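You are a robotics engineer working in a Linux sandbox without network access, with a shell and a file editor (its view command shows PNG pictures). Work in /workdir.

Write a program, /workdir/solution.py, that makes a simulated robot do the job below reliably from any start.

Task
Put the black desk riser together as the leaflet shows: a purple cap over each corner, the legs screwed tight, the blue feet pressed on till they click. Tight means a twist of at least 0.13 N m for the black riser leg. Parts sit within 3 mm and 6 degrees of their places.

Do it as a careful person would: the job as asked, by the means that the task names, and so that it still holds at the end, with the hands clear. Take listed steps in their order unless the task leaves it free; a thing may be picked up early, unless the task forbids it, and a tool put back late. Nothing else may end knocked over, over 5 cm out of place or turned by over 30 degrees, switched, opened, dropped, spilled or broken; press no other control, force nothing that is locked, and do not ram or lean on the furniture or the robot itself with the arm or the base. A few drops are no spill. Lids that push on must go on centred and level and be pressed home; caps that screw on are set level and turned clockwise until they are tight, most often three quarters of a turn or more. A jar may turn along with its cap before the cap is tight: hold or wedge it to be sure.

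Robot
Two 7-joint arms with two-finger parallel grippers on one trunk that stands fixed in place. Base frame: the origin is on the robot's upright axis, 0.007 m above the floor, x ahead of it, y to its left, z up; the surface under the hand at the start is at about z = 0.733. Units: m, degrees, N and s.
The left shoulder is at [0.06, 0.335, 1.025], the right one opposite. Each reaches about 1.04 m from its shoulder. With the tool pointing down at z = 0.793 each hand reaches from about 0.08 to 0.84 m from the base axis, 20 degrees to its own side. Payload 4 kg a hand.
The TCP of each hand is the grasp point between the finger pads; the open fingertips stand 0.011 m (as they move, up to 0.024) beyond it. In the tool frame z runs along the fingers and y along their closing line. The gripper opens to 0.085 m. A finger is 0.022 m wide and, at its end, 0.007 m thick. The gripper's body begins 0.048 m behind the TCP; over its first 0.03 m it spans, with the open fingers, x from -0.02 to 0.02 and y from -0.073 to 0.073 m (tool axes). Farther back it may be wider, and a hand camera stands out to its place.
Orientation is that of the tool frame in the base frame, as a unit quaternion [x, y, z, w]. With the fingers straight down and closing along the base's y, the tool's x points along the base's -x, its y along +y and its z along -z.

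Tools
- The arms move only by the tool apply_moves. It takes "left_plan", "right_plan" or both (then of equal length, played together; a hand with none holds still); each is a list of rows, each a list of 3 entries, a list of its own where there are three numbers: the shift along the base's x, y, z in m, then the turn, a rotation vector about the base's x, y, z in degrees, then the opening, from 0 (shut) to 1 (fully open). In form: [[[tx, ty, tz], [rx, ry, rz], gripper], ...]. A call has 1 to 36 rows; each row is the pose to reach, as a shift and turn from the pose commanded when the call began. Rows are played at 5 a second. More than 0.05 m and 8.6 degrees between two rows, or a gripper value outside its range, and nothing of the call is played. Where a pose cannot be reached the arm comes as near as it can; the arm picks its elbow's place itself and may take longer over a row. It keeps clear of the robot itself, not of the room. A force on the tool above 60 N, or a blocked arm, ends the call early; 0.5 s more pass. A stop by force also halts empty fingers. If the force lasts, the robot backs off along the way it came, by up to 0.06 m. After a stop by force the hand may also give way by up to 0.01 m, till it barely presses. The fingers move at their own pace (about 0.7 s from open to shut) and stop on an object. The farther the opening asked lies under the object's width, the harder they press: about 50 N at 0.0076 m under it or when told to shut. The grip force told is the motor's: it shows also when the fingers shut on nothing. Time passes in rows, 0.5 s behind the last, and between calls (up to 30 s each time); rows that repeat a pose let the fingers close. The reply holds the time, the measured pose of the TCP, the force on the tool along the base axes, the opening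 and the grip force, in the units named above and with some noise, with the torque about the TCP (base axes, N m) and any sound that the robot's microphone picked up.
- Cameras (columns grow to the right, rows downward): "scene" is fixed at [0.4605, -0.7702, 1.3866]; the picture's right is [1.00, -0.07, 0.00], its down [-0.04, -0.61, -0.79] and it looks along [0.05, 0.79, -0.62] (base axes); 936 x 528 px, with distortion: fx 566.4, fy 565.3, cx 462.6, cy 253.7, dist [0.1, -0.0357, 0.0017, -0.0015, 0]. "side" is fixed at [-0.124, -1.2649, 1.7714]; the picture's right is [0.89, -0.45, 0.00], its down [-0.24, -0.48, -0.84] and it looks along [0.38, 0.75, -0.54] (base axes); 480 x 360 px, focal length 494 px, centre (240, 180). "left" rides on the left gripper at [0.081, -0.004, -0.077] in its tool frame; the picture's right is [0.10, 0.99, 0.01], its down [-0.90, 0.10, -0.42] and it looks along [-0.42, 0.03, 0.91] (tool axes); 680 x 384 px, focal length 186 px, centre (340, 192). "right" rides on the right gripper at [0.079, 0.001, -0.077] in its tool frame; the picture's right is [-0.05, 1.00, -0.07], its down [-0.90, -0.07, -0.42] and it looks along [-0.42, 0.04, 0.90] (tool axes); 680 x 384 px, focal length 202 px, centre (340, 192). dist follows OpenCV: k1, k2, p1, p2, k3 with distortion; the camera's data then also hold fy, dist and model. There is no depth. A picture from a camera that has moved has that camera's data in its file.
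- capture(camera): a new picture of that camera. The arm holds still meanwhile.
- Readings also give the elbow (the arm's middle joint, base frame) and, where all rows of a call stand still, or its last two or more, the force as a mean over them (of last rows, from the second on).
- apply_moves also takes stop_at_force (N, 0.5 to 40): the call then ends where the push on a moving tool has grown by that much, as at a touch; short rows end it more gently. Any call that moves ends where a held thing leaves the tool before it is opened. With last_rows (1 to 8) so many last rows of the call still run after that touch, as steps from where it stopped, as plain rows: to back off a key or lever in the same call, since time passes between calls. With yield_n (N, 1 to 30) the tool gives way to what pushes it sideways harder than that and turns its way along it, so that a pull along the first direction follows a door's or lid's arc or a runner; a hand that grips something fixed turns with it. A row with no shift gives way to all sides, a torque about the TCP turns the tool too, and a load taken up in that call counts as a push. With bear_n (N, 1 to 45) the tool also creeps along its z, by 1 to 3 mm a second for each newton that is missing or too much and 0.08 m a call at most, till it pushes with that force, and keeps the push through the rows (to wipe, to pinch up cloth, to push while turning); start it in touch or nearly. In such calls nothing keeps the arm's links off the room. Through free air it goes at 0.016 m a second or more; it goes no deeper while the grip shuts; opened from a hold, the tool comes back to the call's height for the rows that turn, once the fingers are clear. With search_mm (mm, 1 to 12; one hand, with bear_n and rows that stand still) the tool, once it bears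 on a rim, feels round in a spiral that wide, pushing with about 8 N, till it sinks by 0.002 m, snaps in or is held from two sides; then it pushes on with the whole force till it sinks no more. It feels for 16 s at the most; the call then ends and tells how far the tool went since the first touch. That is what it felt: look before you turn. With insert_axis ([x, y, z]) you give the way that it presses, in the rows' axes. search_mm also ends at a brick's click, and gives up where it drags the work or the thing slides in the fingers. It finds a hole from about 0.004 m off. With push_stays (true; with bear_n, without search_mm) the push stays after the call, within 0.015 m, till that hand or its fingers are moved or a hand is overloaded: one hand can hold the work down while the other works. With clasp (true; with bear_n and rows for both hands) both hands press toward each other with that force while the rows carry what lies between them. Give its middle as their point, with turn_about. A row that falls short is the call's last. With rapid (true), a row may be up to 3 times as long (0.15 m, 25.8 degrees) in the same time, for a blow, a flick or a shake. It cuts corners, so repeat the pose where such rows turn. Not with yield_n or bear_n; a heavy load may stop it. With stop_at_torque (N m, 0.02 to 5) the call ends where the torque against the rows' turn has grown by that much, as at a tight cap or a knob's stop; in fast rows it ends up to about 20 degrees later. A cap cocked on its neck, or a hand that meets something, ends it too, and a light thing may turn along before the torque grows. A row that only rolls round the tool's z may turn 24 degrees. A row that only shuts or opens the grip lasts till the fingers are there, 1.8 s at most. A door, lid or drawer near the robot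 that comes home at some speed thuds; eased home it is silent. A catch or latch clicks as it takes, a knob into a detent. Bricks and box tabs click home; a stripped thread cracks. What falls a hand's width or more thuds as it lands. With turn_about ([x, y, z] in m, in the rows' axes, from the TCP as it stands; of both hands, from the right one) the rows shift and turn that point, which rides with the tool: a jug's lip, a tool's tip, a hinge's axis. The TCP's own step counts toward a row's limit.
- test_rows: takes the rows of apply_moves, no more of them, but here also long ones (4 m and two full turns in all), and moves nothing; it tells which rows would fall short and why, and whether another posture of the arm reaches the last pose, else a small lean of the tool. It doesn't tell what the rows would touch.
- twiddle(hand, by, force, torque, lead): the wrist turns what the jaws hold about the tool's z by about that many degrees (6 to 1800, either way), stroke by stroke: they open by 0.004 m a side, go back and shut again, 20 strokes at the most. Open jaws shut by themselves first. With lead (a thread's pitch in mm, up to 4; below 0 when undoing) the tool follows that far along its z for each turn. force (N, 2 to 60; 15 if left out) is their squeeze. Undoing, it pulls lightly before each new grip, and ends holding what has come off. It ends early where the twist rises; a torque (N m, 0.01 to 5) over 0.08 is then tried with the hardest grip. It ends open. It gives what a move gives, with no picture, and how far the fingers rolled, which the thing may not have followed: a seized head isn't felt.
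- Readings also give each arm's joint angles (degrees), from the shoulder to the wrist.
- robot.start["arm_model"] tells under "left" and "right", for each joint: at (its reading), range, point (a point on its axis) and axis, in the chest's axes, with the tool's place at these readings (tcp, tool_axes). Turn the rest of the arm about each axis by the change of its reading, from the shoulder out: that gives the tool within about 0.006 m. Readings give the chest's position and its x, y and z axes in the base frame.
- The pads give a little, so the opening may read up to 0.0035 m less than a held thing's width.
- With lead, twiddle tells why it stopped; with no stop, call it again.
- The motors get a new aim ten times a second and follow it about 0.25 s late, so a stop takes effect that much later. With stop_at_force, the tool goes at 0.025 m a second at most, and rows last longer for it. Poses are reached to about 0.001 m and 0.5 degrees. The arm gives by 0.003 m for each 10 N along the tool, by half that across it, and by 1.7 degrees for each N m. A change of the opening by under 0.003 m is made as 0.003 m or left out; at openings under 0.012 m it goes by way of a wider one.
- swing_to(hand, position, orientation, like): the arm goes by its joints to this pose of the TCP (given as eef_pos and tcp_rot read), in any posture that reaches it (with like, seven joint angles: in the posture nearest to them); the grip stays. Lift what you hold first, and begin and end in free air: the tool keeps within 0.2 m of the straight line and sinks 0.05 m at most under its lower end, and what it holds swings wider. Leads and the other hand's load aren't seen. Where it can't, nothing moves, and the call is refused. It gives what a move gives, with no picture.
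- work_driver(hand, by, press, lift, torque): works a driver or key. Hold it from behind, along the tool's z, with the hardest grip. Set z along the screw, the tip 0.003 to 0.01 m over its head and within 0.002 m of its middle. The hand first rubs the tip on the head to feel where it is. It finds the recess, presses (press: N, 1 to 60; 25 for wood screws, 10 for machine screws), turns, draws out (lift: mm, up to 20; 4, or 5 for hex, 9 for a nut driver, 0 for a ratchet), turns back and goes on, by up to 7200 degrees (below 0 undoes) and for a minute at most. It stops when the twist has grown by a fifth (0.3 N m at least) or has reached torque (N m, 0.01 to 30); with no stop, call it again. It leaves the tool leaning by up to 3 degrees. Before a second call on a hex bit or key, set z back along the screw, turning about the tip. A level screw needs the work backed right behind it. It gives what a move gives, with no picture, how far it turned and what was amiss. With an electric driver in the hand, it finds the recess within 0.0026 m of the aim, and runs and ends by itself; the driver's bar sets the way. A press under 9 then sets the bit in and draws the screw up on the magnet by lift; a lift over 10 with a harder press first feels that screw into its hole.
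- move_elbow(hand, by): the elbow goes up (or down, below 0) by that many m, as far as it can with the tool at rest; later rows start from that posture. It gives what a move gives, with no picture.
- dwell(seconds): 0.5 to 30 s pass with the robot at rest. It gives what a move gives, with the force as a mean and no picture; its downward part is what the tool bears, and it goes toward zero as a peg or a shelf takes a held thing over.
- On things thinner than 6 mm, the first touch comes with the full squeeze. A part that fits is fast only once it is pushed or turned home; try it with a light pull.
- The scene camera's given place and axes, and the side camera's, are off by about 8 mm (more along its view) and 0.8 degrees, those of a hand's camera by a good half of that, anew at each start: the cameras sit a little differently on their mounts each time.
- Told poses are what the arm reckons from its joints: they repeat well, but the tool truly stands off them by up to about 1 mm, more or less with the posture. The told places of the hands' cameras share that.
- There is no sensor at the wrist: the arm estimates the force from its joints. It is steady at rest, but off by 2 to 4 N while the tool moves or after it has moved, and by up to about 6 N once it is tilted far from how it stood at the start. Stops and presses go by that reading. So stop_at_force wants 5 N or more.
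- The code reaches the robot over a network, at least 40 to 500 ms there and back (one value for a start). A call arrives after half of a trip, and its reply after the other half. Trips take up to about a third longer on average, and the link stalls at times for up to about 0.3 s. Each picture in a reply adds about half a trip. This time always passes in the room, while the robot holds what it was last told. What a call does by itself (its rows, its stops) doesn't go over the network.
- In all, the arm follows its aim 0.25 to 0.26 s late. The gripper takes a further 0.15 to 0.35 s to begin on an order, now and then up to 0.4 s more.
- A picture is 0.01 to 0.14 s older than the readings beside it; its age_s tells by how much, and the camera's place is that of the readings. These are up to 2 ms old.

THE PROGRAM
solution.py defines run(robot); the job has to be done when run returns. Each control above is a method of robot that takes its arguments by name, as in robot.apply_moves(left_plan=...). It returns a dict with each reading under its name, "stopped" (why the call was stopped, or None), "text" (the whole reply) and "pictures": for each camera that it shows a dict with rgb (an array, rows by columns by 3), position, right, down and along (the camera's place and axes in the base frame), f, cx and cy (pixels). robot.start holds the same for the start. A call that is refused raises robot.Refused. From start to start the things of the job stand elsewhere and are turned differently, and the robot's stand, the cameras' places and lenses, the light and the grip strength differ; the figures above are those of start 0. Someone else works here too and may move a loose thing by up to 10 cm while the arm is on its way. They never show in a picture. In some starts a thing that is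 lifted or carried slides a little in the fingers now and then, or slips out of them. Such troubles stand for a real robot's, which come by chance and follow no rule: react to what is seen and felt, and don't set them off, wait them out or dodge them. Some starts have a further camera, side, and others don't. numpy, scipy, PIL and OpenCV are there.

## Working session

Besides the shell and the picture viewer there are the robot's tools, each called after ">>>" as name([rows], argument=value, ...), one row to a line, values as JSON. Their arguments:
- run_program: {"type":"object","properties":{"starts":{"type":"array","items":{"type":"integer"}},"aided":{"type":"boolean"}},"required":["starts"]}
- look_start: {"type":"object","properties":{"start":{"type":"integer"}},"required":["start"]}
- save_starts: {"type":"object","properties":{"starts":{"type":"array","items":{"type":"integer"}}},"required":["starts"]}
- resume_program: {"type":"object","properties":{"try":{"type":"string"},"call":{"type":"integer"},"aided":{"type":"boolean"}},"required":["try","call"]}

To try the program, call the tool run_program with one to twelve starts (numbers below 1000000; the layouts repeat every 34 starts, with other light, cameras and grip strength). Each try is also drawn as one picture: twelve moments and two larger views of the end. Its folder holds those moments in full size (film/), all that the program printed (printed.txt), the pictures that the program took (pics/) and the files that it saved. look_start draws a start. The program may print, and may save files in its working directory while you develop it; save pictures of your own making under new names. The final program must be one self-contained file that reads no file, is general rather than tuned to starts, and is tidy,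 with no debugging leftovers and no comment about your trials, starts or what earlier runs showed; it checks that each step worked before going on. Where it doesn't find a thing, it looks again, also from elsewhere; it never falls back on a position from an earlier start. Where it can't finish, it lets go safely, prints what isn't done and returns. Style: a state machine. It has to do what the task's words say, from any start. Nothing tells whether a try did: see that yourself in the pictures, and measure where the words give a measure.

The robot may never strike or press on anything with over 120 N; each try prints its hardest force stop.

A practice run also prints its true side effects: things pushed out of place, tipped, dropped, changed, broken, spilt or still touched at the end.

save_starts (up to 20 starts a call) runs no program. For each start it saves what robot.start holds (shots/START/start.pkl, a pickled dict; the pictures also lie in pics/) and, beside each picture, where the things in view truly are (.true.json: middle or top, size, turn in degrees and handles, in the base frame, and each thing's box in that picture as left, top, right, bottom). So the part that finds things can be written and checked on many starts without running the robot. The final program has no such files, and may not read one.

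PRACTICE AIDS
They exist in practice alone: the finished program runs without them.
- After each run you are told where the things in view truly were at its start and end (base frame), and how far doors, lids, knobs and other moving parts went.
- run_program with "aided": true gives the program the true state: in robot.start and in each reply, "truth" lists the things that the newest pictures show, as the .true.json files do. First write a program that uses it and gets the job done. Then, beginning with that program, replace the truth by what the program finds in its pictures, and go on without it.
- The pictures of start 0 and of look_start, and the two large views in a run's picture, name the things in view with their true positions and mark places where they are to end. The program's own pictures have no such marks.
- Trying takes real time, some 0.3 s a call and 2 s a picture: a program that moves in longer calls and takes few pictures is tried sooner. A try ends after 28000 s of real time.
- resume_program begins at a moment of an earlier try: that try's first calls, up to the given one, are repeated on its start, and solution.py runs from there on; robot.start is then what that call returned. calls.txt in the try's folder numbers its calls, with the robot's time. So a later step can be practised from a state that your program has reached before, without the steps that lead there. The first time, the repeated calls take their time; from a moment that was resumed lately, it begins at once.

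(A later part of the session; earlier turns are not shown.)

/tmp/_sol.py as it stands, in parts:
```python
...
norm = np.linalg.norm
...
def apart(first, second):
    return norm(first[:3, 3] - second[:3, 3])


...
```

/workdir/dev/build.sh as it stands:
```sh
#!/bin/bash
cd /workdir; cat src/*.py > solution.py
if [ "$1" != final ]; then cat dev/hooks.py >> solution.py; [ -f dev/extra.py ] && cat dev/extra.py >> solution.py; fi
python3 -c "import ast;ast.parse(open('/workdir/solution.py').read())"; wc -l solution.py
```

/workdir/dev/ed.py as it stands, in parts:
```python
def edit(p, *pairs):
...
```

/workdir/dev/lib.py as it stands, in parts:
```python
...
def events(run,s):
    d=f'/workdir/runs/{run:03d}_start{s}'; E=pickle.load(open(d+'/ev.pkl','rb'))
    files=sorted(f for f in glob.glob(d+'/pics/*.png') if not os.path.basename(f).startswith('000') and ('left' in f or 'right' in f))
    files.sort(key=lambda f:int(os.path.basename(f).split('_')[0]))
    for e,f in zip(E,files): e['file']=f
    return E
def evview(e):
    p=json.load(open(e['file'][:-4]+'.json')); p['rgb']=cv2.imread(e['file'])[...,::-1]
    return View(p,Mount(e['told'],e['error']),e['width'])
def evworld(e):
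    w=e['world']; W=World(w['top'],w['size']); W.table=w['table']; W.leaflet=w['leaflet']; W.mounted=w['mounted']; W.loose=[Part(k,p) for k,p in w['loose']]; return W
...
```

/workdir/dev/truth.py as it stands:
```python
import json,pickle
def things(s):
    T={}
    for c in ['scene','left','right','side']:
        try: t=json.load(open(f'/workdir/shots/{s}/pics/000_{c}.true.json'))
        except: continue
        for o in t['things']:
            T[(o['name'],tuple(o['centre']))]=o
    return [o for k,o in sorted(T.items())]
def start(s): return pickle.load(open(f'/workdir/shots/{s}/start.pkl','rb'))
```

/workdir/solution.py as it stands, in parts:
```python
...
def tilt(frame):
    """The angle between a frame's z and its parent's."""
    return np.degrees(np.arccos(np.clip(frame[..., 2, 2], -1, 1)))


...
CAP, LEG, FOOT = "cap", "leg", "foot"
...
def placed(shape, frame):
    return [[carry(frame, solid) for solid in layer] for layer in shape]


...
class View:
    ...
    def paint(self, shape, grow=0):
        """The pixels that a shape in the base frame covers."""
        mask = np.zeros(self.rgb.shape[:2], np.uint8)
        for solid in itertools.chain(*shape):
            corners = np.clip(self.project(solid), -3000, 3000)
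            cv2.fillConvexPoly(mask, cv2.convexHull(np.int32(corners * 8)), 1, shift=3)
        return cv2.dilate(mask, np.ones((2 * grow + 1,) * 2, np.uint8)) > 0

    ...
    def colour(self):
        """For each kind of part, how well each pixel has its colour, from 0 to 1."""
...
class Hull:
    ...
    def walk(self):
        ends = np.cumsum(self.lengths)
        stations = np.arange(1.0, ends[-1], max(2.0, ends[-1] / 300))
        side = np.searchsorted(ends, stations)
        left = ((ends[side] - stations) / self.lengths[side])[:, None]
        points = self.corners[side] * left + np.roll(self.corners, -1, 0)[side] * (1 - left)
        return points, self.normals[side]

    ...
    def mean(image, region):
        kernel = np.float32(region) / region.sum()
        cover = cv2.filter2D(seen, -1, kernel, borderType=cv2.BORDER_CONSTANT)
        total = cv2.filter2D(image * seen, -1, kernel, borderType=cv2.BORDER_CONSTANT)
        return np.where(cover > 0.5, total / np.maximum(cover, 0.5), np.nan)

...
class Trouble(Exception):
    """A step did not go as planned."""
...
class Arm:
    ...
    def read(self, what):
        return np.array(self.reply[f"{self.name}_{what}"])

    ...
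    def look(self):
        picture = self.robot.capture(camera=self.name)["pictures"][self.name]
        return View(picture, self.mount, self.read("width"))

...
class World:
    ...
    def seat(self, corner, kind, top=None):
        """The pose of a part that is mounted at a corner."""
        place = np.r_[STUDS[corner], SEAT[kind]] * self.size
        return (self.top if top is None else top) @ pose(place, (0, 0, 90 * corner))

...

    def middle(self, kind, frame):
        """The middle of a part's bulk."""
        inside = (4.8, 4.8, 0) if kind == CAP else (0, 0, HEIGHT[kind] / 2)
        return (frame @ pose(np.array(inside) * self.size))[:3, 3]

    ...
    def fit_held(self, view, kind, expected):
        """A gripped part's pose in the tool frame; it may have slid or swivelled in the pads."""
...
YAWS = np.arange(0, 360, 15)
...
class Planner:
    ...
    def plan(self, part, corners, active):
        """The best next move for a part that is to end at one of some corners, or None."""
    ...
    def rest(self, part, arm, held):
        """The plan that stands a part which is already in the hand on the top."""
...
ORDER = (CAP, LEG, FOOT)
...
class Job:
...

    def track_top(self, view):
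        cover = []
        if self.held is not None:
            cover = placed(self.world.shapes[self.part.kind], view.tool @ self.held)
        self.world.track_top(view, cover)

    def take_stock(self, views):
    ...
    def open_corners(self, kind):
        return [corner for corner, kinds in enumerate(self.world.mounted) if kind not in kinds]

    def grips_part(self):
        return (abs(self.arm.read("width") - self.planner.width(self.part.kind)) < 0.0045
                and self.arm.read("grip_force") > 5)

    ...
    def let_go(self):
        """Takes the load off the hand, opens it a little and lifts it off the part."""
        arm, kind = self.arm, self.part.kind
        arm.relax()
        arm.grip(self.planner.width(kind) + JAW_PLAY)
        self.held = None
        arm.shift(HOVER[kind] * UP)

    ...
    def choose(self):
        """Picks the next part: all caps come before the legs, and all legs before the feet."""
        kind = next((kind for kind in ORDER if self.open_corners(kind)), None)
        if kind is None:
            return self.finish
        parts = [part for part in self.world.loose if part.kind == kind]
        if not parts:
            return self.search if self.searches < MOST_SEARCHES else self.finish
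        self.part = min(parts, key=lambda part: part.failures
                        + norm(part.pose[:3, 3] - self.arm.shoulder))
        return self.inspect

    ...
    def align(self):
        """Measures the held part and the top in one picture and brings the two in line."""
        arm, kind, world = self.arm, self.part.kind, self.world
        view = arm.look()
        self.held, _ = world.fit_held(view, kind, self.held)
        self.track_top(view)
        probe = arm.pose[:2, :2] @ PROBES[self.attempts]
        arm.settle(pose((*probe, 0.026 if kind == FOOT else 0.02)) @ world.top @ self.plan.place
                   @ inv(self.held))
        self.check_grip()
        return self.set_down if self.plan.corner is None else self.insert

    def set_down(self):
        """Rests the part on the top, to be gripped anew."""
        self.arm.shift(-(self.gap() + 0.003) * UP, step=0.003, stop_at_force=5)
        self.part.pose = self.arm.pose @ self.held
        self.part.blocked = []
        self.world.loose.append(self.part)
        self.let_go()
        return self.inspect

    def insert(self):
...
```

```bash
cd /workdir && cat src/f_planner.py; cat dev/hooks.py; cat dev/extra0.py; cat dev/ed.py
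```

```text
# ------------------------------------------------------------------------------------- planning

YAWS = np.arange(0, 360, 15)
PITCHES = np.arange(-130, 131, 10)
HOVER = {CAP: 0.035, LEG: 0.055, FOOT: 0.035}
MOST_ROLL = 0.27  # the sine of the closing line's greatest slope round a lying part
CLUTTER = 0.029  # the height of the boards with their pegs, which are not measured
RELAY_COST = 4.0
SHOVE, SHOVE_GAP = 0.04, 0.008  # how far a part is pushed, and from how far off


def hand_boxes(opening, closed):
    """Boxes (least and greatest corner, tool frame) round the hand as it shuts from an opening."""
    tip, inner, outer = fingertip(closed), closed / 2, opening / 2
    fingers = np.array([[(-0.011, inner, tip - 0.012), (0.011, outer + 0.0075, tip)],
                        [(-0.011, inner, tip - 0.04), (0.011, outer + 0.016, tip - 0.012)]])
    body = [[(-0.02, -outer - 0.032, -0.05), (0.02, outer + 0.032, tip - 0.04)],
            [(-0.02, -0.07, -0.085), (0.02, 0.07, -0.048)],
            [(-0.055, -0.04, -0.125), (0.09, 0.04, -0.074)],
            [(0.04, -0.03, -0.125), (0.102, 0.03, -0.082)],
            [(-0.047, -0.047, -0.17), (0.075, 0.047, -0.125)],
            [(-0.048, -0.055, -0.36), (0.048, 0.055, -0.17)]]
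    return np.vstack([fingers, np.sort(fingers * (1, -1, 1), axis=1), body])


def box_corners(boxes):
    return np.array([corner for box in boxes for corner in itertools.product(*box.T)])


def clearance(frames, boxes, points):
    """For each of a stack of frames, the least distance between its boxes and some points."""
    reach = norm(box_corners(boxes), axis=1).max() + 0.03
    low, high = frames[:, :3, 3].min(0) - reach, frames[:, :3, 3].max(0) + reach
    low[2] = carry(frames, box_corners(boxes))[..., 2].min() - 0.03
    local = np.float32(carry(inv(frames), points[np.all((points > low) & (points < high), 1)]))
    gaps = [norm(local - np.clip(local, *box), axis=2).min(1, initial=0.03)
            for box in np.float32(boxes)]
    return np.min(gaps, axis=0)


@dataclass
class Plan:
    """How one arm holds a part, and the corner or resting place on the top where it ends."""
    cost: float
    arm: Arm
    pick: np.ndarray  # the tool's pose in the part's axes
    place: np.ndarray  # the part's pose at the end, in the top's axes
    corner: int | None


@dataclass
class Stroke:
    """How a hand turns a leg."""
    grasps: np.ndarray  # the tool's poses in the leg's axes, clockwise
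    angles: np.ndarray  # how far each of them is from the last
    brace: Plan | None  # how the other hand steadies the riser meanwhile


class Planner:
    """Chooses hands, grasps and paths."""

    def __init__(self, world, arms):
        self.world, self.arms = world, arms
        places = np.vstack([world.obstacles()] + [arm.shoulder for arm in arms])
        self.known_area = Hull(places, places[:, :2])

    def other(self, arm):
        return self.arms[self.arms[0] is arm]

    def width(self, kind):
        return 2 * RADIUS[kind] * self.world.size

    def grasp(self, kind, pitch, yaw, standing=True):
        """The tool's pose in a part's axes, pitched about the closing line.

        The fingers go as deep as the part's plate, or the ground that it lies on, lets them.
        """
        size = self.world.size
        cos, sin = np.abs([np.cos(np.radians(pitch)), np.sin(np.radians(pitch))])
        if standing:
            depth = 0.014 if kind == LEG else 0.006
            lowest = {CAP: PLATE + 2, LEG: LEG_LENGTH - 31, FOOT: 12}[kind] * size
            height = lowest + depth * cos + 0.011 * sin
        else:
            dip = min(abs(np.sin(np.radians(yaw))), MOST_ROLL) * (RADIUS[kind] * size + JAW_PLAY)
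            depth = min(0.008, (RADIUS[kind] * size - 0.002 - 0.011 * cos - dip) / max(sin, 0.6))
            slant = max(0, 0.011 / max(sin, 0.5) - depth / max(cos, 0.01))
            height = {LEG: 90, FOOT: 14}[kind] * size - slant / 2
            height = height if abs(pitch) <= 90 else HEIGHT[kind] * size - height
        return tool_pose((0, 0, height), yaw, pitch) @ rise(depth - fingertip(self.width(kind)))

    def end_grasp(self, side, yaw):
        """The tool's pose in a lying foot's axes, with the pads on its mouth and its sole."""
        width = self.width(FOOT)
        depth = (width / 2 - 0.006) * np.cos(np.radians(yaw)) ** 2 - 0.001
        return (tool_pose((0, 0, FOOT_HEIGHT / 2 * self.world.size), yaw, 90) @ spin(90 * side)
                @ rise(depth - fingertip(width)))

    def straying(self, tools):
        """A cost for a hand that sticks out of the area in which things have been seen."""
        body = carry(tools, box_corners(hand_boxes(0.04, 0.04)[5:]))
        return np.maximum((self.known_area.distance(body[..., :2]).max(1) - 0.07) / 0.025, 0) ** 2

    def passes_other_hand(self, arm, tools):
        """Whether an arm keeps clear of the hand that waits at home."""
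        other = self.other(arm).home[:3, 3]
        wrist = arm.shoulder + arm.to_wrist(tools)
        points = np.linspace(wrist, tools[..., :3, 3], 4)
        return norm((points - other)[..., :2], axis=-1).min(0) > 0.19

    def costs(self, arm, kind, tools, usable=True, ignored=None, shut=False):
        """The cost of having the hand round a part, or shut, at each of an array of tool poses."""
        lean = 180 - tilt(tools)
        cost = (lean / 35) ** 2 + (arm.strain(tools) + arm.strain(rise(HOVER[kind]) @ tools)) / 2
        usable = usable & np.isfinite(cost) & (lean < 62) & self.passes_other_hand(arm, tools)
        if usable.any():
            width = self.width(kind)
            boxes = hand_boxes(0, 0) if shut else hand_boxes(width + JAW_PLAY, width)
            body = carry(tools[usable], box_corners(boxes[5:]))
            gap = clearance(tools[usable], boxes, self.world.obstacles(ignored))
            gap = np.minimum(gap, body[..., 2].min(1) - self.world.table - 0.018)
            cost[usable] += (np.where(gap < 0.0015, np.inf, np.maximum(2.5 - gap / 0.005, 0) ** 2)
                             + self.straying(tools[usable]))
        return np.where(usable, cost, np.inf)

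    def grasps(self, part):
        """All tool poses round a part, in its axes, by pitch and yaw."""
        standing = part.kind == CAP or tilt(part.pose) < 45
        sides = (-1, 1) if part.kind == FOOT and not standing else ()
        return np.array([[self.grasp(part.kind, pitch, yaw, standing) for yaw in YAWS]
                         for pitch in PITCHES]
                        + [[self.end_grasp(side, yaw) for yaw in YAWS] for side in sides])

    def options(self, part, grasps, frame, most_roll=0.1):
        """Costs by arm, pitch and yaw of holding a part at a pose."""
        tools, usable, extra = frame @ grasps, True, 0
        if part.kind == CAP:
            usable, extra = np.abs(PITCHES)[:, None] <= 30, (PITCHES[:, None] / 30) ** 2
        elif lies(frame):
            roll = np.abs(tools[..., 2, 1])
            usable, extra = roll < most_roll, 8 * roll
        return np.array([self.costs(arm, part.kind, tools, usable, part.pose) + extra
                         for arm in self.arms])

    def plan(self, part, corners, active):
        """The best next move for a part that is to end at one of some corners, or None."""
        kind, world, grasps = part.kind, self.world, self.grasps(part)

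        def link(start, end, any_spin):
            """The least cost from one pose to another, with its arm, pitch, yaw and end yaw."""
            total = start[..., :, None] + end[..., None, :]
            if not any_spin:
                total = total + np.where(np.eye(len(YAWS)), 0, np.inf)
            return total.min(), np.unravel_index(total.argmin(), total.shape)

        def plan_for(cost, choice, frame, corner):
            arm, pitch, yaw, end_yaw = choice
            place = inv(world.top) @ frame @ spin(YAWS[end_yaw] - YAWS[yaw])
            return Plan(cost, self.arms[arm], grasps[pitch, yaw], place, corner)

        source = self.options(part, grasps, part.pose, MOST_ROLL)
        source[int(self.arms[0] is active)] += 0.3
        source[:, len(PITCHES):] += 3
        for closing_line in part.blocked:
            source += 10 * ((part.pose @ grasps)[..., :3, 1] @ closing_line) ** 8
        seats = {corner: self.options(part, grasps, world.seat(corner, kind)) for corner in corners}
        for seat in seats.values():  # the awkward corners are served while there is a choice
            seat -= 1.2 * min(seat.min(), 5)
        plans = [plan_for(*link(source, seat, kind != CAP), world.seat(corner, kind), corner)
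                 for corner, seat in seats.items()]
        if min(plan.cost for plan in plans) > source.min() + RELAY_COST - 1:
            for frame in self.resting_places(part):
                rest = self.options(part, grasps, frame)
                for turn in range(0, len(YAWS), 2) if kind == CAP else [0]:
                    turned = np.roll(rest, -turn, axis=2)
                    onward = min(link(turned, seat, kind != CAP)[0] for seat in seats.values())
                    cost, choice = link(source, turned, kind != CAP)
                    risk = RELAY_COST * (2 if kind == LEG or lies(frame) else 1)
                    plans.append(plan_for(cost + onward + risk, choice,
                                          frame @ spin(YAWS[turn]), None))
        best = min(plans, key=lambda plan: plan.cost)
        return best if np.isfinite(best.cost) else None

    def shove(self, part):
        """The arm, the first tool pose and the way of a push that makes a part easier to grip."""
        world, kind, grasps = self.world, part.kind, self.grasps(part)
        middle = world.middle(kind, part.pose)
        body = carry(part.pose, world.part_points(kind)) - middle
        others = world.obstacles(part.pose) - middle
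        others = others[(others[:, 2] > body[:, 2].min() + 0.005) & (norm(others, axis=1) < 0.15)]
        heights = body[:, 2].min() + min(np.ptp(body[:, 2]), 0.024) * np.array([0.3, 0.75])
        attitudes = np.array([tool_pose((height + 0.011 * np.sin(np.radians(lean))) * UP, yaw, lean)
                              @ spin(roll) @ rise(-fingertip(0)) for height, yaw, lean, roll in
                              itertools.product(heights, YAWS, (0, 20, 40, 55), (0, 90, 180, 270))])
        options = []
        for way in prism(circle(1, 16), 0):
            rooms = [norm(body[:, None] + share * SHOVE * way - others, axis=2).min(initial=1)
                     for share in np.linspace(0, 1, 5)]
            if min(rooms) < min(rooms[0] - MM, 0.005):
                continue
            gain = min(self.options(part, grasps, pose(SHOVE * way) @ part.pose).min(), 15)
            gain += way @ unit(middle - world.top[:3, 3]) + sum(4 * (way @ old) ** 8
                                                                for old in part.shoves)
            rear = (body[np.abs(body @ np.cross(UP, way)) < 0.014] @ way).min()
            starts = pose(middle + (rear - 0.011 - SHOVE_GAP) * way) @ attitudes
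            for arm in self.arms:
                costs = self.costs(arm, kind, starts, shut=True) + 100 * attitudes[:, 2, 3]
                for share in (0.5, 1):
                    tools = pose(share * (SHOVE_GAP + SHOVE) * way) @ starts
                    costs += self.costs(arm, kind, tools, np.isfinite(costs), part.pose, shut=True)
                options.append((gain + costs.min() / 3, arm, starts[costs.argmin()], way))
        cost, *push = min(options, key=lambda option: option[0], default=[np.inf])
        if np.isinf(cost):
            raise Trouble(f"no hand can get at the {kind}")
        return push

    def resting_places(self, part):
        """Free poses on the top where a part can be put down to be gripped anew."""
        world, kind = self.world, part.kind
        others = [other.pose for other in world.loose if other is not part]
        spots = [world.top @ pose(np.array([x, y, 0]) * world.size)
                 for x, y in [(0, -50), (-45, -45), (45, -45), (0, 10)]]
        spots = [spot for spot in spots if all(apart(spot, other) > 0.08 for other in others)]
        places = [spot @ rise(SKIRT * world.size * (kind == CAP)) for spot in spots]
        if kind != CAP and tilt(part.pose) > 45:
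            on_side = (pose((0, 0, RADIUS[kind] * world.size), (0, -90, 0))
                       @ rise(-HEIGHT[kind] / 2 * world.size))
            places += [spot @ spin(yaw) @ on_side for spot in spots[-1:] for yaw in YAWS[::2]]
        return places

    def rest(self, part, arm, held):
        """The plan that stands a part which is already in the hand on the top."""
        frames = np.array([frame @ spin(yaw) for frame in self.resting_places(part)
                           for yaw in YAWS if tilt(frame) < 45])
        costs = self.costs(arm, part.kind, frames @ inv(held))
        if np.isinf(costs.min(initial=np.inf)):
            return Plan(0, arm, inv(held), inv(self.world.top) @ part.pose, None)
        return Plan(0, arm, inv(held), inv(self.world.top) @ frames[costs.argmin()], None)

    def hold(self, arm, corner, away_from=None):
        """The plan to grip the uppermost part at a corner, leaving room toward another corner."""
        kind = self.world.mounted[corner][-1]
        seat = self.world.seat(corner, kind)
        grasps = np.array([self.grasp(kind, pitch, yaw) for yaw in YAWS
                           for pitch in range(-20, 40 if kind == CAP else 70, 10)])
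        tools, usable = seat @ grasps, True
        if away_from is not None:
            toward = unit((self.world.seat(away_from, kind) - seat)[:3, 3])
            usable = (tools[:, :3, 0] @ toward < 0.3) & (tools[:, :3, 2] @ toward > -0.1)
        costs = self.costs(arm, kind, tools, usable, seat)
        return Plan(costs.min(), arm, grasps[costs.argmin()], inv(self.world.top) @ seat, corner)

    def brace(self, arm, corner):
        """The plan by which an arm steadies its end of the riser for work at a corner, or None."""
        work = self.world.seat(corner, CAP)
        seats = enumerate(self.world.seat(other, CAP) for other in range(len(STUDS)))
        plans = [self.hold(arm, other, corner) for other, seat in seats
                 if apart(seat, work) > 0.2 and (seat - work)[1, 3] * arm.side > 0.1]
        return min((plan for plan in plans if plan.cost < 8), key=lambda plan: plan.cost,
                   default=None)

    def stroke(self, corner, braced):
        """The plan and the stroke that turn a corner's leg fastest."""
        leg, place = self.world.seat(corner, LEG), self.world.seat(corner, LEG, pose())
        yaws, options = np.arange(112, -113, -8), []
        braces = {arm: self.brace(self.other(arm), corner) if braced else None for arm in self.arms}
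        for arm, pitch in itertools.product(self.arms, range(0, 60, 10)):
            outward = heading(leg[:3, 3] - arm.shoulder) - heading(leg[:3, 0])
            grasps = np.array([rise(0.004) @ self.grasp(LEG, pitch, outward + yaw) for yaw in yaws])
            good = ((self.costs(arm, LEG, leg @ grasps, ignored=leg) < 8)
                    & (arm.posture(leg @ grasps)[0] < 0.712))
            for usable, run in itertools.groupby(range(len(yaws)), key=lambda index: good[index]):
                run = list(run)
                if usable and len(run) > 3:
                    cost = (pitch / 3 + arm.strain(leg @ grasps[run[0]]) - len(run)
                            + 20 * (braces[arm] is None))
                    run = run if pitch else run[::2]
                    options.append((Plan(cost, arm, grasps[run[len(run) // 2]], place, corner),
                                    Stroke(grasps[run], yaws[run] - yaws[run[-1]], braces[arm])))
        if not options:
            raise Trouble("no hand can turn the leg")
        return min(options, key=lambda option: option[0].cost)

    def room(self, arm, tools, load):
        """The least room that the hand and its load (kind, pose in the tool frame) have."""
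        tools, points = np.array(tools), self.world.obstacles()
        width = float(arm.read("width"))
        bodies = [(tools, hand_boxes(max(width, arm.opening), min(width, 0.04)))]
        if load:
            corners = self.world.part_points(load[0])
            bodies.append((tools @ load[1], np.array([[corners.min(0), corners.max(0)]])))
        return min(min(clearance(frames, boxes, points).min(),
                       carry(frames, box_corners(boxes))[..., 2].min() - self.world.table - CLUTTER)
                   for frames, boxes in bodies)

    def crossing(self, arm, start, goal, load=None):
        """The lowest level route from over one pose to over another that is clear."""
        options = []
        for height in max(start[2, 3], goal[2, 3]) + np.arange(0, 0.36, 0.02):
            route = arm.route(*(rise(height - end[2, 3]) @ end for end in (start, goal)))
            options.append((self.room(arm, route, load), route))
            if options[-1][0] > 0.016:
                break
        room, route = max(options, key=lambda option: option[0])
        if room < 0.002:
            raise Trouble("there is no clear way for the hand")
        return route




# ======================= development hooks (not part of the final program)
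import pickle, time, traceback
_LOG = open('dev.txt', 'w'); _TR = []; _EV = []; _S = dict(truth=None, n=0, job=None, state='', calls=0)
_NAME = {CAP: 'purple corner cap', LEG: 'black riser leg', FOOT: 'blue foot'}
np.set_printoptions(precision=1, suppress=True, linewidth=200)
def L(*a): print(*a, file=_LOG, flush=True)
class _Robot:
    def __init__(s, r): s._r = r; s.start = r.start; s.Refused = r.Refused
    def __getattr__(s, n):
        f = getattr(s._r, n)
        def g(**k):
            r = f(**k); _S['calls'] += 1
            if r.get('truth'): _S['truth'] = r['truth']
            if 't' in r: _S['t'] = r['t']
            if 'left_elbow' in r: _TR.append(dict(call=_S['calls'], name=n, state=_S['state'], args=k, **{a: b for a, b in r.items() if a not in ('pictures', 'truth', 'text')}))
            x = [l[:330] for l in r['text'].split('\n') if l and not l.startswith(('t:', 'left_', 'right_', 'chest', 'left joints allow', 'right joints allow', 'stops so far')) and 'changed by as much' not in l]
            if n == 'move_elbow': L('      elbow')
            elif x and n != 'capture': L('      !', n, x)
            return r
        return g
def _err(W, kind, frame):
    if not _S['truth']: return ''
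    c = (frame @ pose(np.array((4.8, 4.8, 3) if kind == CAP else (0, 0, HEIGHT[kind] / 2)) * W.size))[:3, 3]
    O = [o for o in _S['truth'] if o['name'] == _NAME[kind]]
    if not O: return 'no truth'
    o = min(O, key=lambda o: norm(c - o['centre']))
    return 'err %s tilt %.0f/%s' % ((c - o['centre']) * 1000, tilt(frame), o.get('tilt')) + (' yaw %.0f' % wrap(heading(frame[:3, 0]) - o['yaw']) if kind == CAP else '')
def _wrap(cls, name, after):
    f = getattr(cls, name)
    def g(self, *a, **k):
        r = f(self, *a, **k); after(self, r, *a, **k); return r
    g.__name__ = name; setattr(cls, name, g)
def _look(a, v):
    v.call = _S['calls']; j = _S['job']; W = j.world
    _EV.append(dict(call=v.call, hand=a.name, width=float(v.width), told=a.mount.told, error=a.mount.error, state=_S['state'], held=j.held,
                    part=j.part and (j.part.kind, j.part.pose), truth=_S['truth'],
                    world=W and dict(top=W.top, size=W.size, table=W.table, leaflet=W.leaflet, mounted=[list(m) for m in W.mounted], loose=[(p.kind, p.pose) for p in W.loose])))
_wrap(Arm, 'look', _look)
_wrap(Job, 'take_stock', lambda j, r, v: [L('    stock', p.kind, p.pose[:3, 3] * 1000, 'q%.2f tilt %.0f' % (p.quality, tilt(p.pose))) for p in j.world.loose])
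_wrap(World, 'recognise', lambda W, p, *a, **k: _S['state'] not in ('find_top', 'search') and L('    recognise q%.2f' % p.quality, p.pose[:3, 3] * 1000, 'tilt %.0f' % tilt(p.pose), _err(W, p.kind, p.pose)))
_wrap(World, 'refine', lambda W, p, v, kind, g, rough=True: rough or _S['state'] not in ('approach', 'verify') or L('    refine', len(v), 'q%.2f' % p.quality, (p.pose - g)[:3, 3] * 1000, _err(W, p.kind, p.pose)))
_wrap(World, 'hollowness', lambda W, r, *a: r is not None and L('    hollow %.2f' % r))
_wrap(World, 'fit_held', lambda W, r, v, kind, e: L('    held q%.2f' % r[1], (r[0] - e)[:3, 3] * 1000, turn_between(e, r[0]), _err(W, kind, v.tool @ r[0])))
def _plan(P, p, part, *a):
    if p: L('    plan %.1f' % p.cost, p.arm.name, 'corner', p.corner, 'pitch %.0f' % (180 - tilt(p.pick)), 'pick', np.array(p.arm.posture(part.pose @ p.pick)) * [1000, 1, 1, 1], 'place', np.array(p.arm.posture(P.world.top @ p.place @ p.pick)) * [1000, 1, 1, 1])
_wrap(Planner, 'plan', _plan)
_tt = Job.track_top
def _track(j, *a, **k):
    old = j.world.top; r = _tt(j, *a, **k); new = j.world.top
    L('    top moved', (new - old)[:3, 3] * 1000, '%.1f' % turn_between(old, new)[2]); return r
Job.track_top = _track
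def _state(name):
    f = getattr(Job, name)
    def g(j):
        _S['state'] = name; t = time.process_time()
        name == 'screw' or L('%s %s call %d t %.0f real %.0f' % (name, j.part.kind if j.part else '', _S['calls'], _S.get('t', 0), time.time() - _S['t0']))
        try: r = f(j)
        except Exception as e:
            L('   TROUBLE', repr(e)); raise
        if name in ('insert', 'set_down') and j.held is not None: L('    gap %.1f' % (j.gap() * 1000), 'off', ((j.arm.pose @ j.held) - j.world.top @ j.plan.place)[:2, 3] * 1000, 'F', j.arm.read('ft_force'))
        if name == 'pick_up': L('    width %.1f of %.1f' % (j.arm.read('width') * 1000, j.planner.width(j.part.kind) * 1000), j.arm.read('grip_force'), j.arm.read('joint angles'))
        if name == 'verify': L('    seat', _err(j.world, j.part.kind, j.world.seat(j.plan.corner, j.part.kind)))
        return r
    g.__name__ = name; setattr(Job, name, g)
_wrap(Job, 'push_until_click', lambda j, r: L('    pushed', j.arm.clicked, 'F', j.arm.read('ft_force'), 'lag %.1f' % ((j.arm.pose - j.arm.aim)[2, 3] * 1000), j.held is not None and 'gap %.1f' % (j.gap() * 1000)))
MOST_TROUBLES = 8
_names = [n for n, f in vars(Job).items() if callable(f)]
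for _n in _names[_names.index('find_top'):]: _state(_n)
def run(robot):
    _S['t0'] = time.time(); j = _S['job'] = Job(_Robot(robot))
    try: j.run()
    except Exception: L(traceback.format_exc()); print(traceback.format_exc()[-600:])
    finally: pickle.dump(_EV, open('ev.pkl', 'wb')); pickle.dump(_TR, open('trace.pkl', 'wb'))

def _drive(j, r, path):
    a = j.arm; L('    stroke %s lean %.0f n %d sq %.1f grip %.0f push %.1f Fz %.1f lag %.1f off %s T %.2f turns %.1f' % (a.name, 180 - tilt(a.pose), len(path), a.squeeze * 1000, a.read('grip_force'), r, a.read('ft_force')[2], (a.pose[2, 3] - a.aim[2, 3]) * 1000, (a.pose - a.aim)[:2, 3] * 1000, a.read('torque')[2], j.turns))
_wrap(Job, 'drive_leg', _drive)
def _free(j, r):
    if _S['truth'] and _S['state'] == 'try_leg':
        j.arm.look(); T = _S['truth']; leg = j.world.top @ j.plan.place
        L('      true', [(o['foot_top_z'][0], o['yaw'], o['tilt']) for o in T if o['name'] == _NAME[LEG] and norm(np.array(o['centre'][:2]) - leg[:2, 3]) < .03], 'seat %.4f' % leg[2, 3], [(o['centre'][:2], o['yaw']) for o in T if 'top' in o['name']])
_wrap(Job, 'free_leg', _free)
_fr = Arm.feel_round
def feel_round(a):
    j = _S['job']; t = _S['t']; g = j.gap() * 1000; _fr(a)
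    L('    felt gap %.1f -> %.1f' % (g, j.gap() * 1000), 'off', ((j.arm.pose @ j.held) - j.world.top @ j.plan.place)[:2, 3] * 1000, 'dt %.0f' % (_S['t'] - t))
Arm.feel_round = feel_round
def edit(p, *pairs):
    p='/workdir/src/'+p+'.py'; s=open(p).read()
    for a,b in pairs:
        if isinstance(a,tuple):
            assert s.count(a[0])==1,(p,a,s.count(a[0])); i=s.index(a[0]); s=s[:i]+b+s[s.index(a[1],i):]
        else:
            assert s.count(a)==1,(p,a,s.count(a)); s=s.replace(a,b)
    open(p,'w').write(s)
```

```bash
cd /workdir && cp -r src /tmp/src_025pre && cat > /tmp/e.py <<'EOF'
exec(open('/workdir/dev/ed.py').read())
edit('e_world',
('''    def middle(self, kind, frame):''',
'''    def lacks_cap(self, view, corner, cover):
        """Whether a picture shows that a corner has no cap on it."""
        region = view.paint(placed(self.shapes[CAP], self.seat(corner, CAP)))
        purple = view.colour[CAP][region & ~view.blind & ~view.paint(cover, 2)]
        return len(purple) > 200 and purple.mean() < 0.13

    def middle(self, kind, frame):'''))
edit('f_planner',
('''                           for yaw in YAWS if tilt(frame) < 45])
''','''                           for yaw in YAWS if tilt(frame) < 45]).reshape(-1, 4, 4)
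'''))
edit('g_job',
('''    def track_top(self, view):
        cover = []
        if self.held is not None:
            cover = placed(self.world.shapes[self.part.kind], view.tool @ self.held)
        self.world.track_top(view, cover)
''','''    def held_shape(self, view):
        if self.held is None:
            return []
        return placed(self.world.shapes[self.part.kind], view.tool @ self.held)

    def track_top(self, view):
        self.world.track_top(view, self.held_shape(view))
'''),
('''    def grips_part(self):''','''    def kind_due(self):
        """All caps come before the legs, and all legs before the feet."""
        return next((kind for kind in ORDER if self.open_corners(kind)), None)

    def grips_part(self):'''),
('''        """Picks the next part: all caps come before the legs, and all legs before the feet."""
        kind = next((kind for kind in ORDER if self.open_corners(kind)), None)
''','''        """Picks the next part."""
        kind = self.kind_due()
'''),
('''        arm, kind, world = self.arm, self.part.kind, self.world
        view = arm.look()
        self.held, _ = world.fit_held(view, kind, self.held)
        self.track_top(view)
''','''        arm, kind, corner, world = self.arm, self.part.kind, self.plan.corner, self.world
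        view = arm.look()
        self.held, _ = world.fit_held(view, kind, self.held)
        self.track_top(view)
        if (kind == LEG and corner is not None
                and world.lacks_cap(view, corner, self.held_shape(view))):
            world.mounted[corner].clear()
            self.plan = self.planner.rest(self.part, arm, self.held)
            raise Trouble("a cap has left its corner")
'''),
('''        return self.set_down if self.plan.corner is None else self.insert''','''        return self.set_down if corner is None else self.insert'''),
('''        self.let_go()
        return self.inspect
''','''        self.let_go()
        return self.inspect if self.part.kind == self.kind_due() else self.choose
'''))
EOF
python3 /tmp/e.py && cp dev/extra0.py dev/extra.py && dev/build.sh final && awk 'length>100' solution.py; python3 - <<'EOF'
import ast,re,collections
s=open('/workdir/solution.py').read(); t=ast.parse(s)
names=set()
for n in ast.walk(t):
    if isinstance(n,(ast.FunctionDef,ast.ClassDef)): names.add(n.name)
    if isinstance(n,ast.Name) and isinstance(n.ctx,ast.Store): names.add(n.id)
    if isinstance(n,ast.Attribute) and isinstance(n.ctx,ast.Store): names.add(n.attr)
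    if isinstance(n,ast.arg): names.add(n.arg)
loads=collections.Counter()
for n in ast.walk(t):
    if isinstance(n,ast.Name) and isinstance(n.ctx,ast.Load): loads[n.id]+=1
    if isinstance(n,ast.Attribute) and isinstance(n.ctx,ast.Load): loads[n.attr]+=1
print('never read:',[n for n in names if not loads[n]])
# unused locals
for f in ast.walk(t):
    if isinstance(f,ast.FunctionDef):
        st={n.id for n in ast.walk(f) if isinstance(n,ast.Name) and isinstance(n.ctx,ast.Store)}|{a.arg for a in f.args.args}
        ld={n.id for n in ast.walk(f) if isinstance(n,ast.Name) and isinstance(n.ctx,ast.Load)}
        u=st-ld-{'_'}
        if u: print(f.name,u)
EOF
cat dev/stocktest.py; ls runs | sed 's/_start.*//' | sort | uniq -c | tail -8
```

```text
1861 solution.py
never read: ['_', '__init__']
exec(open('/workdir/dev/lib.py').read())
D=pickle.load(open('/workdir/dev/worlds12.pkl','rb')); 
for run,ss in [(16,[0]),(17,[1]),(18,[2,4,6,7,9,13,19,23,24,26,29,31]),(20,[5,8,10,11,14,15,17,18])]:
  for s in ss:
    E=events(run,s); w=[e for e in E if e['world']][0]; F=[e for e in E if e['state']=='find_top']
    err={h:[e for e in E if e['hand']==h][-1]['error'] for h in('left','right')}
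    for e in F: e['error']=err[e['hand']]
    V=[evview(e) for e in F]; J=Job(FakeRobot(s)); W=J.world=evworld(w); t=time.time(); J.take_stock(V); T=things(s)
    print(s,'%.0fs'%(time.time()-t),len(W.loose),[cmp(W,p,T) for p in W.loose if p.quality<.7 or 'X' in cmp(W,p,T)], 'legs min q %.2f'%min(p.quality for p in W.loose if p.kind==LEG))
    D[s]=dict(world=w['world'])
pickle.dump(D,open('/workdir/dev/worlds.pkl','wb'))
      4 017
     12 018
      1 019
      8 020
      1 021
     11 022
     11 023
      8 024
```

```bash
cd /workdir && cat dev/lib.py | head -60; cat > /tmp/t.py <<'EOF'
exec(open('/workdir/dev/lib.py').read())
import glob
n=0;bad=[]
for d in sorted(glob.glob('runs/02[0-4]_start*')):
    run,s=int(d[5:8]),int(d.split('start')[1])
    try: E=events(run,s)
    except Exception as e: continue
    for e in E:
        if e['state']=='align' and e['part'][0]==LEG:
            try: v=evview(e)
            except Exception: continue
            W=evworld(e); f=v.tool@e['held']
            c=min(range(4),key=lambda c:apart(W.seat(c,LEG),f))
            if norm((W.seat(c,LEG)-f)[:2,3])>.02: continue
            n+=1
            if W.lacks_cap(v,c,placed(W.shapes[LEG],f)): bad.append((run,s,e['call']))
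print(n,bad)
EOF
timeout 500 python3 /tmp/t.py
```

```text
import glob,sys,pickle,time,os
sys.path.insert(0,'/workdir/dev')
from truth import things,start
_src=''.join(open(f).read() for f in sorted(glob.glob('/workdir/src/*.py')))
open('/tmp/_sol.py','w').write(_src)
exec(compile(_src,'/tmp/_sol.py','exec'))
np.set_printoptions(precision=4,suppress=True,linewidth=200)
def tile(ims,n):
    ims=list(ims)
    while len(ims)%n: ims.append(np.zeros_like(ims[0]))
    return np.vstack([np.hstack(ims[i:i+n]) for i in range(0,len(ims),n)])
def bgr(v,g=.7): return np.ascontiguousarray((255*(v.rgb[...,::-1]/255)**g).astype(np.uint8))
def load(run,s):
    L=pickle.load(open(f'/workdir/runs/{run:03d}_start{s}/log.pkl','rb')); M={}; V=[]
    for e in L:
        m=M.setdefault(e['hand'],Mount(e['told'])); v=View(e['picture'],m,e['width']); v.tag=e['tag']; v.hand=e['hand']; V.append(v)
    return V,M
def calib(V):
    top,size,_,sh=max((fit_top([v],spot_top(v),MM,[10,8,5,3,2,2]) for v in V[:2]),key=lambda r:r[3])
    for reaches in([12,10,8,5],[3,2,1.5,1.5]):
        top,size,errs,sh=fit_top(V,top,size,reaches)
        for m,e in errs: m.error=e
    return top,size,sh
S12=[3,5,9,12,16,19,26,27,28,29,31,32]
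def survey12(s):
    V,M=load(12,s); top,size,err=pickle.load(open('/workdir/dev/calib12.pkl','rb'))[s]
    for h in M: M[h].error=err[h]
    return [v for v in V if v.tag!='home'],top,size
NAME={CAP:'purple corner cap',LEG:'black riser leg',FOOT:'blue foot'}
def cmp(W,p,TH):
    c=(p.pose@pose(np.array((4.8,4.8,3) if p.kind==CAP else (0,0,HEIGHT[p.kind]/2))*W.size))[:3,3]
    o=min((o for o in TH if o['name']==NAME[p.kind]),key=lambda o:norm(c-o['centre'])); e=(c-o['centre'])*1000
    if norm(e)>20: return 'X q%.2f'%p.quality
    return 'q%.2f e%.1f t%d/%s'%(p.quality,norm(e),round(tilt(p.pose)),o.get('tilt'))+(' y%d'%round(wrap(heading(p.pose[:3,0])-o['yaw'])) if p.kind==CAP else '')
def overlay(v,shape,frame,box=240,z=None,covers=None):
    pts,n=v.outline(shape,frame,v.camera,v.blind if covers is None else v.blind|v.paint(covers,2)); al=v.project(carry(frame,np.vstack(list(itertools.chain(*shape)))))
    al=np.clip(al,0,[680,384]); c=(al.min(0)+al.max(0))/2; z=z or box/(1.5*max((al.max(0)-al.min(0)).max(),8))
    A=np.array([[z,0,box/2-z*c[0]],[0,z,box/2-z*c[1]]]); im=cv2.warpAffine(bgr(v),A,(box,box),flags=cv2.INTER_CUBIC)
    if len(pts):
        for a in v.project(carry(frame,pts))*z+A[:,2]: cv2.circle(im,tuple(a.round().astype(int).tolist()),1 if z>2 else 0,(0,255,0),-1)
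    return im
import json
def events(run,s):
    d=f'/workdir/runs/{run:03d}_start{s}'; E=pickle.load(open(d+'/ev.pkl','rb'))
    files=sorted(f for f in glob.glob(d+'/pics/*.png') if not os.path.basename(f).startswith('000') and ('left' in f or 'right' in f))
    files.sort(key=lambda f:int(os.path.basename(f).split('_')[0]))
    for e,f in zip(E,files): e['file']=f
    return E
def evview(e):
    p=json.load(open(e['file'][:-4]+'.json')); p['rgb']=cv2.imread(e['file'])[...,::-1]
    return View(p,Mount(e['told'],e['error']),e['width'])
def evworld(e):
    w=e['world']; W=World(w['top'],w['size']); W.table=w['table']; W.leaflet=w['leaflet']; W.mounted=w['mounted']; W.loose=[Part(k,p) for k,p in w['loose']]; return W
class FakeRobot:
    def __init__(s,n): s.start=start(n)
def arms_for(n): r=FakeRobot(n%34); return [Arm(r,h) for h in('left','right')]
126 []
```

```bash
cd /workdir && timeout 570 python3 dev/stocktest.py 2>&1 | cut -c1-200
```

```text
0 6s 12 [] legs min q 0.85
1 5s 12 [] legs min q 0.92
2 5s 12 [] legs min q 0.92
4 5s 12 [] legs min q 0.94
6 4s 12 [] legs min q 0.88
7 5s 12 [] legs min q 0.92
9 5s 12 [] legs min q 0.96
13 5s 12 [] legs min q 0.83
19 5s 12 [] legs min q 0.89
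23 5s 12 [] legs min q 0.86
24 5s 12 [] legs min q 0.88
26 5s 12 [] legs min q 0.86
29 8s 12 [] legs min q 0.91
31 5s 12 [] legs min q 0.91
5 5s 12 [] legs min q 0.96
8 8s 12 [] legs min q 0.94
10 5s 12 [] legs min q 0.78
11 5s 12 [] legs min q 0.83
14 8s 12 [] legs min q 0.93
15 5s 12 [] legs min q 0.89
17 9s 12 ['q0.66 e0.6 t0/0'] legs min q 0.89
18 5s 12 [] legs min q 0.94
```

```bash
cd /workdir && sed -i '/^MOST_TROUBLES = 8/d' dev/hooks.py && dev/build.sh && rm -rf /tmp/src_025 && cp -r src /tmp/src_025 && python3 -c "print([2040+l for l in (0,1,2,4,6,7,8,9,13,16,28,32)])"; df -h /workdir | tail -1
```

```text
1949 solution.py
[2040, 2041, 2042, 2044, 2046, 2047, 2048, 2049, 2053, 2056, 2068, 2072]
/dev/vda        252G  4.9G   77G   7% /
```

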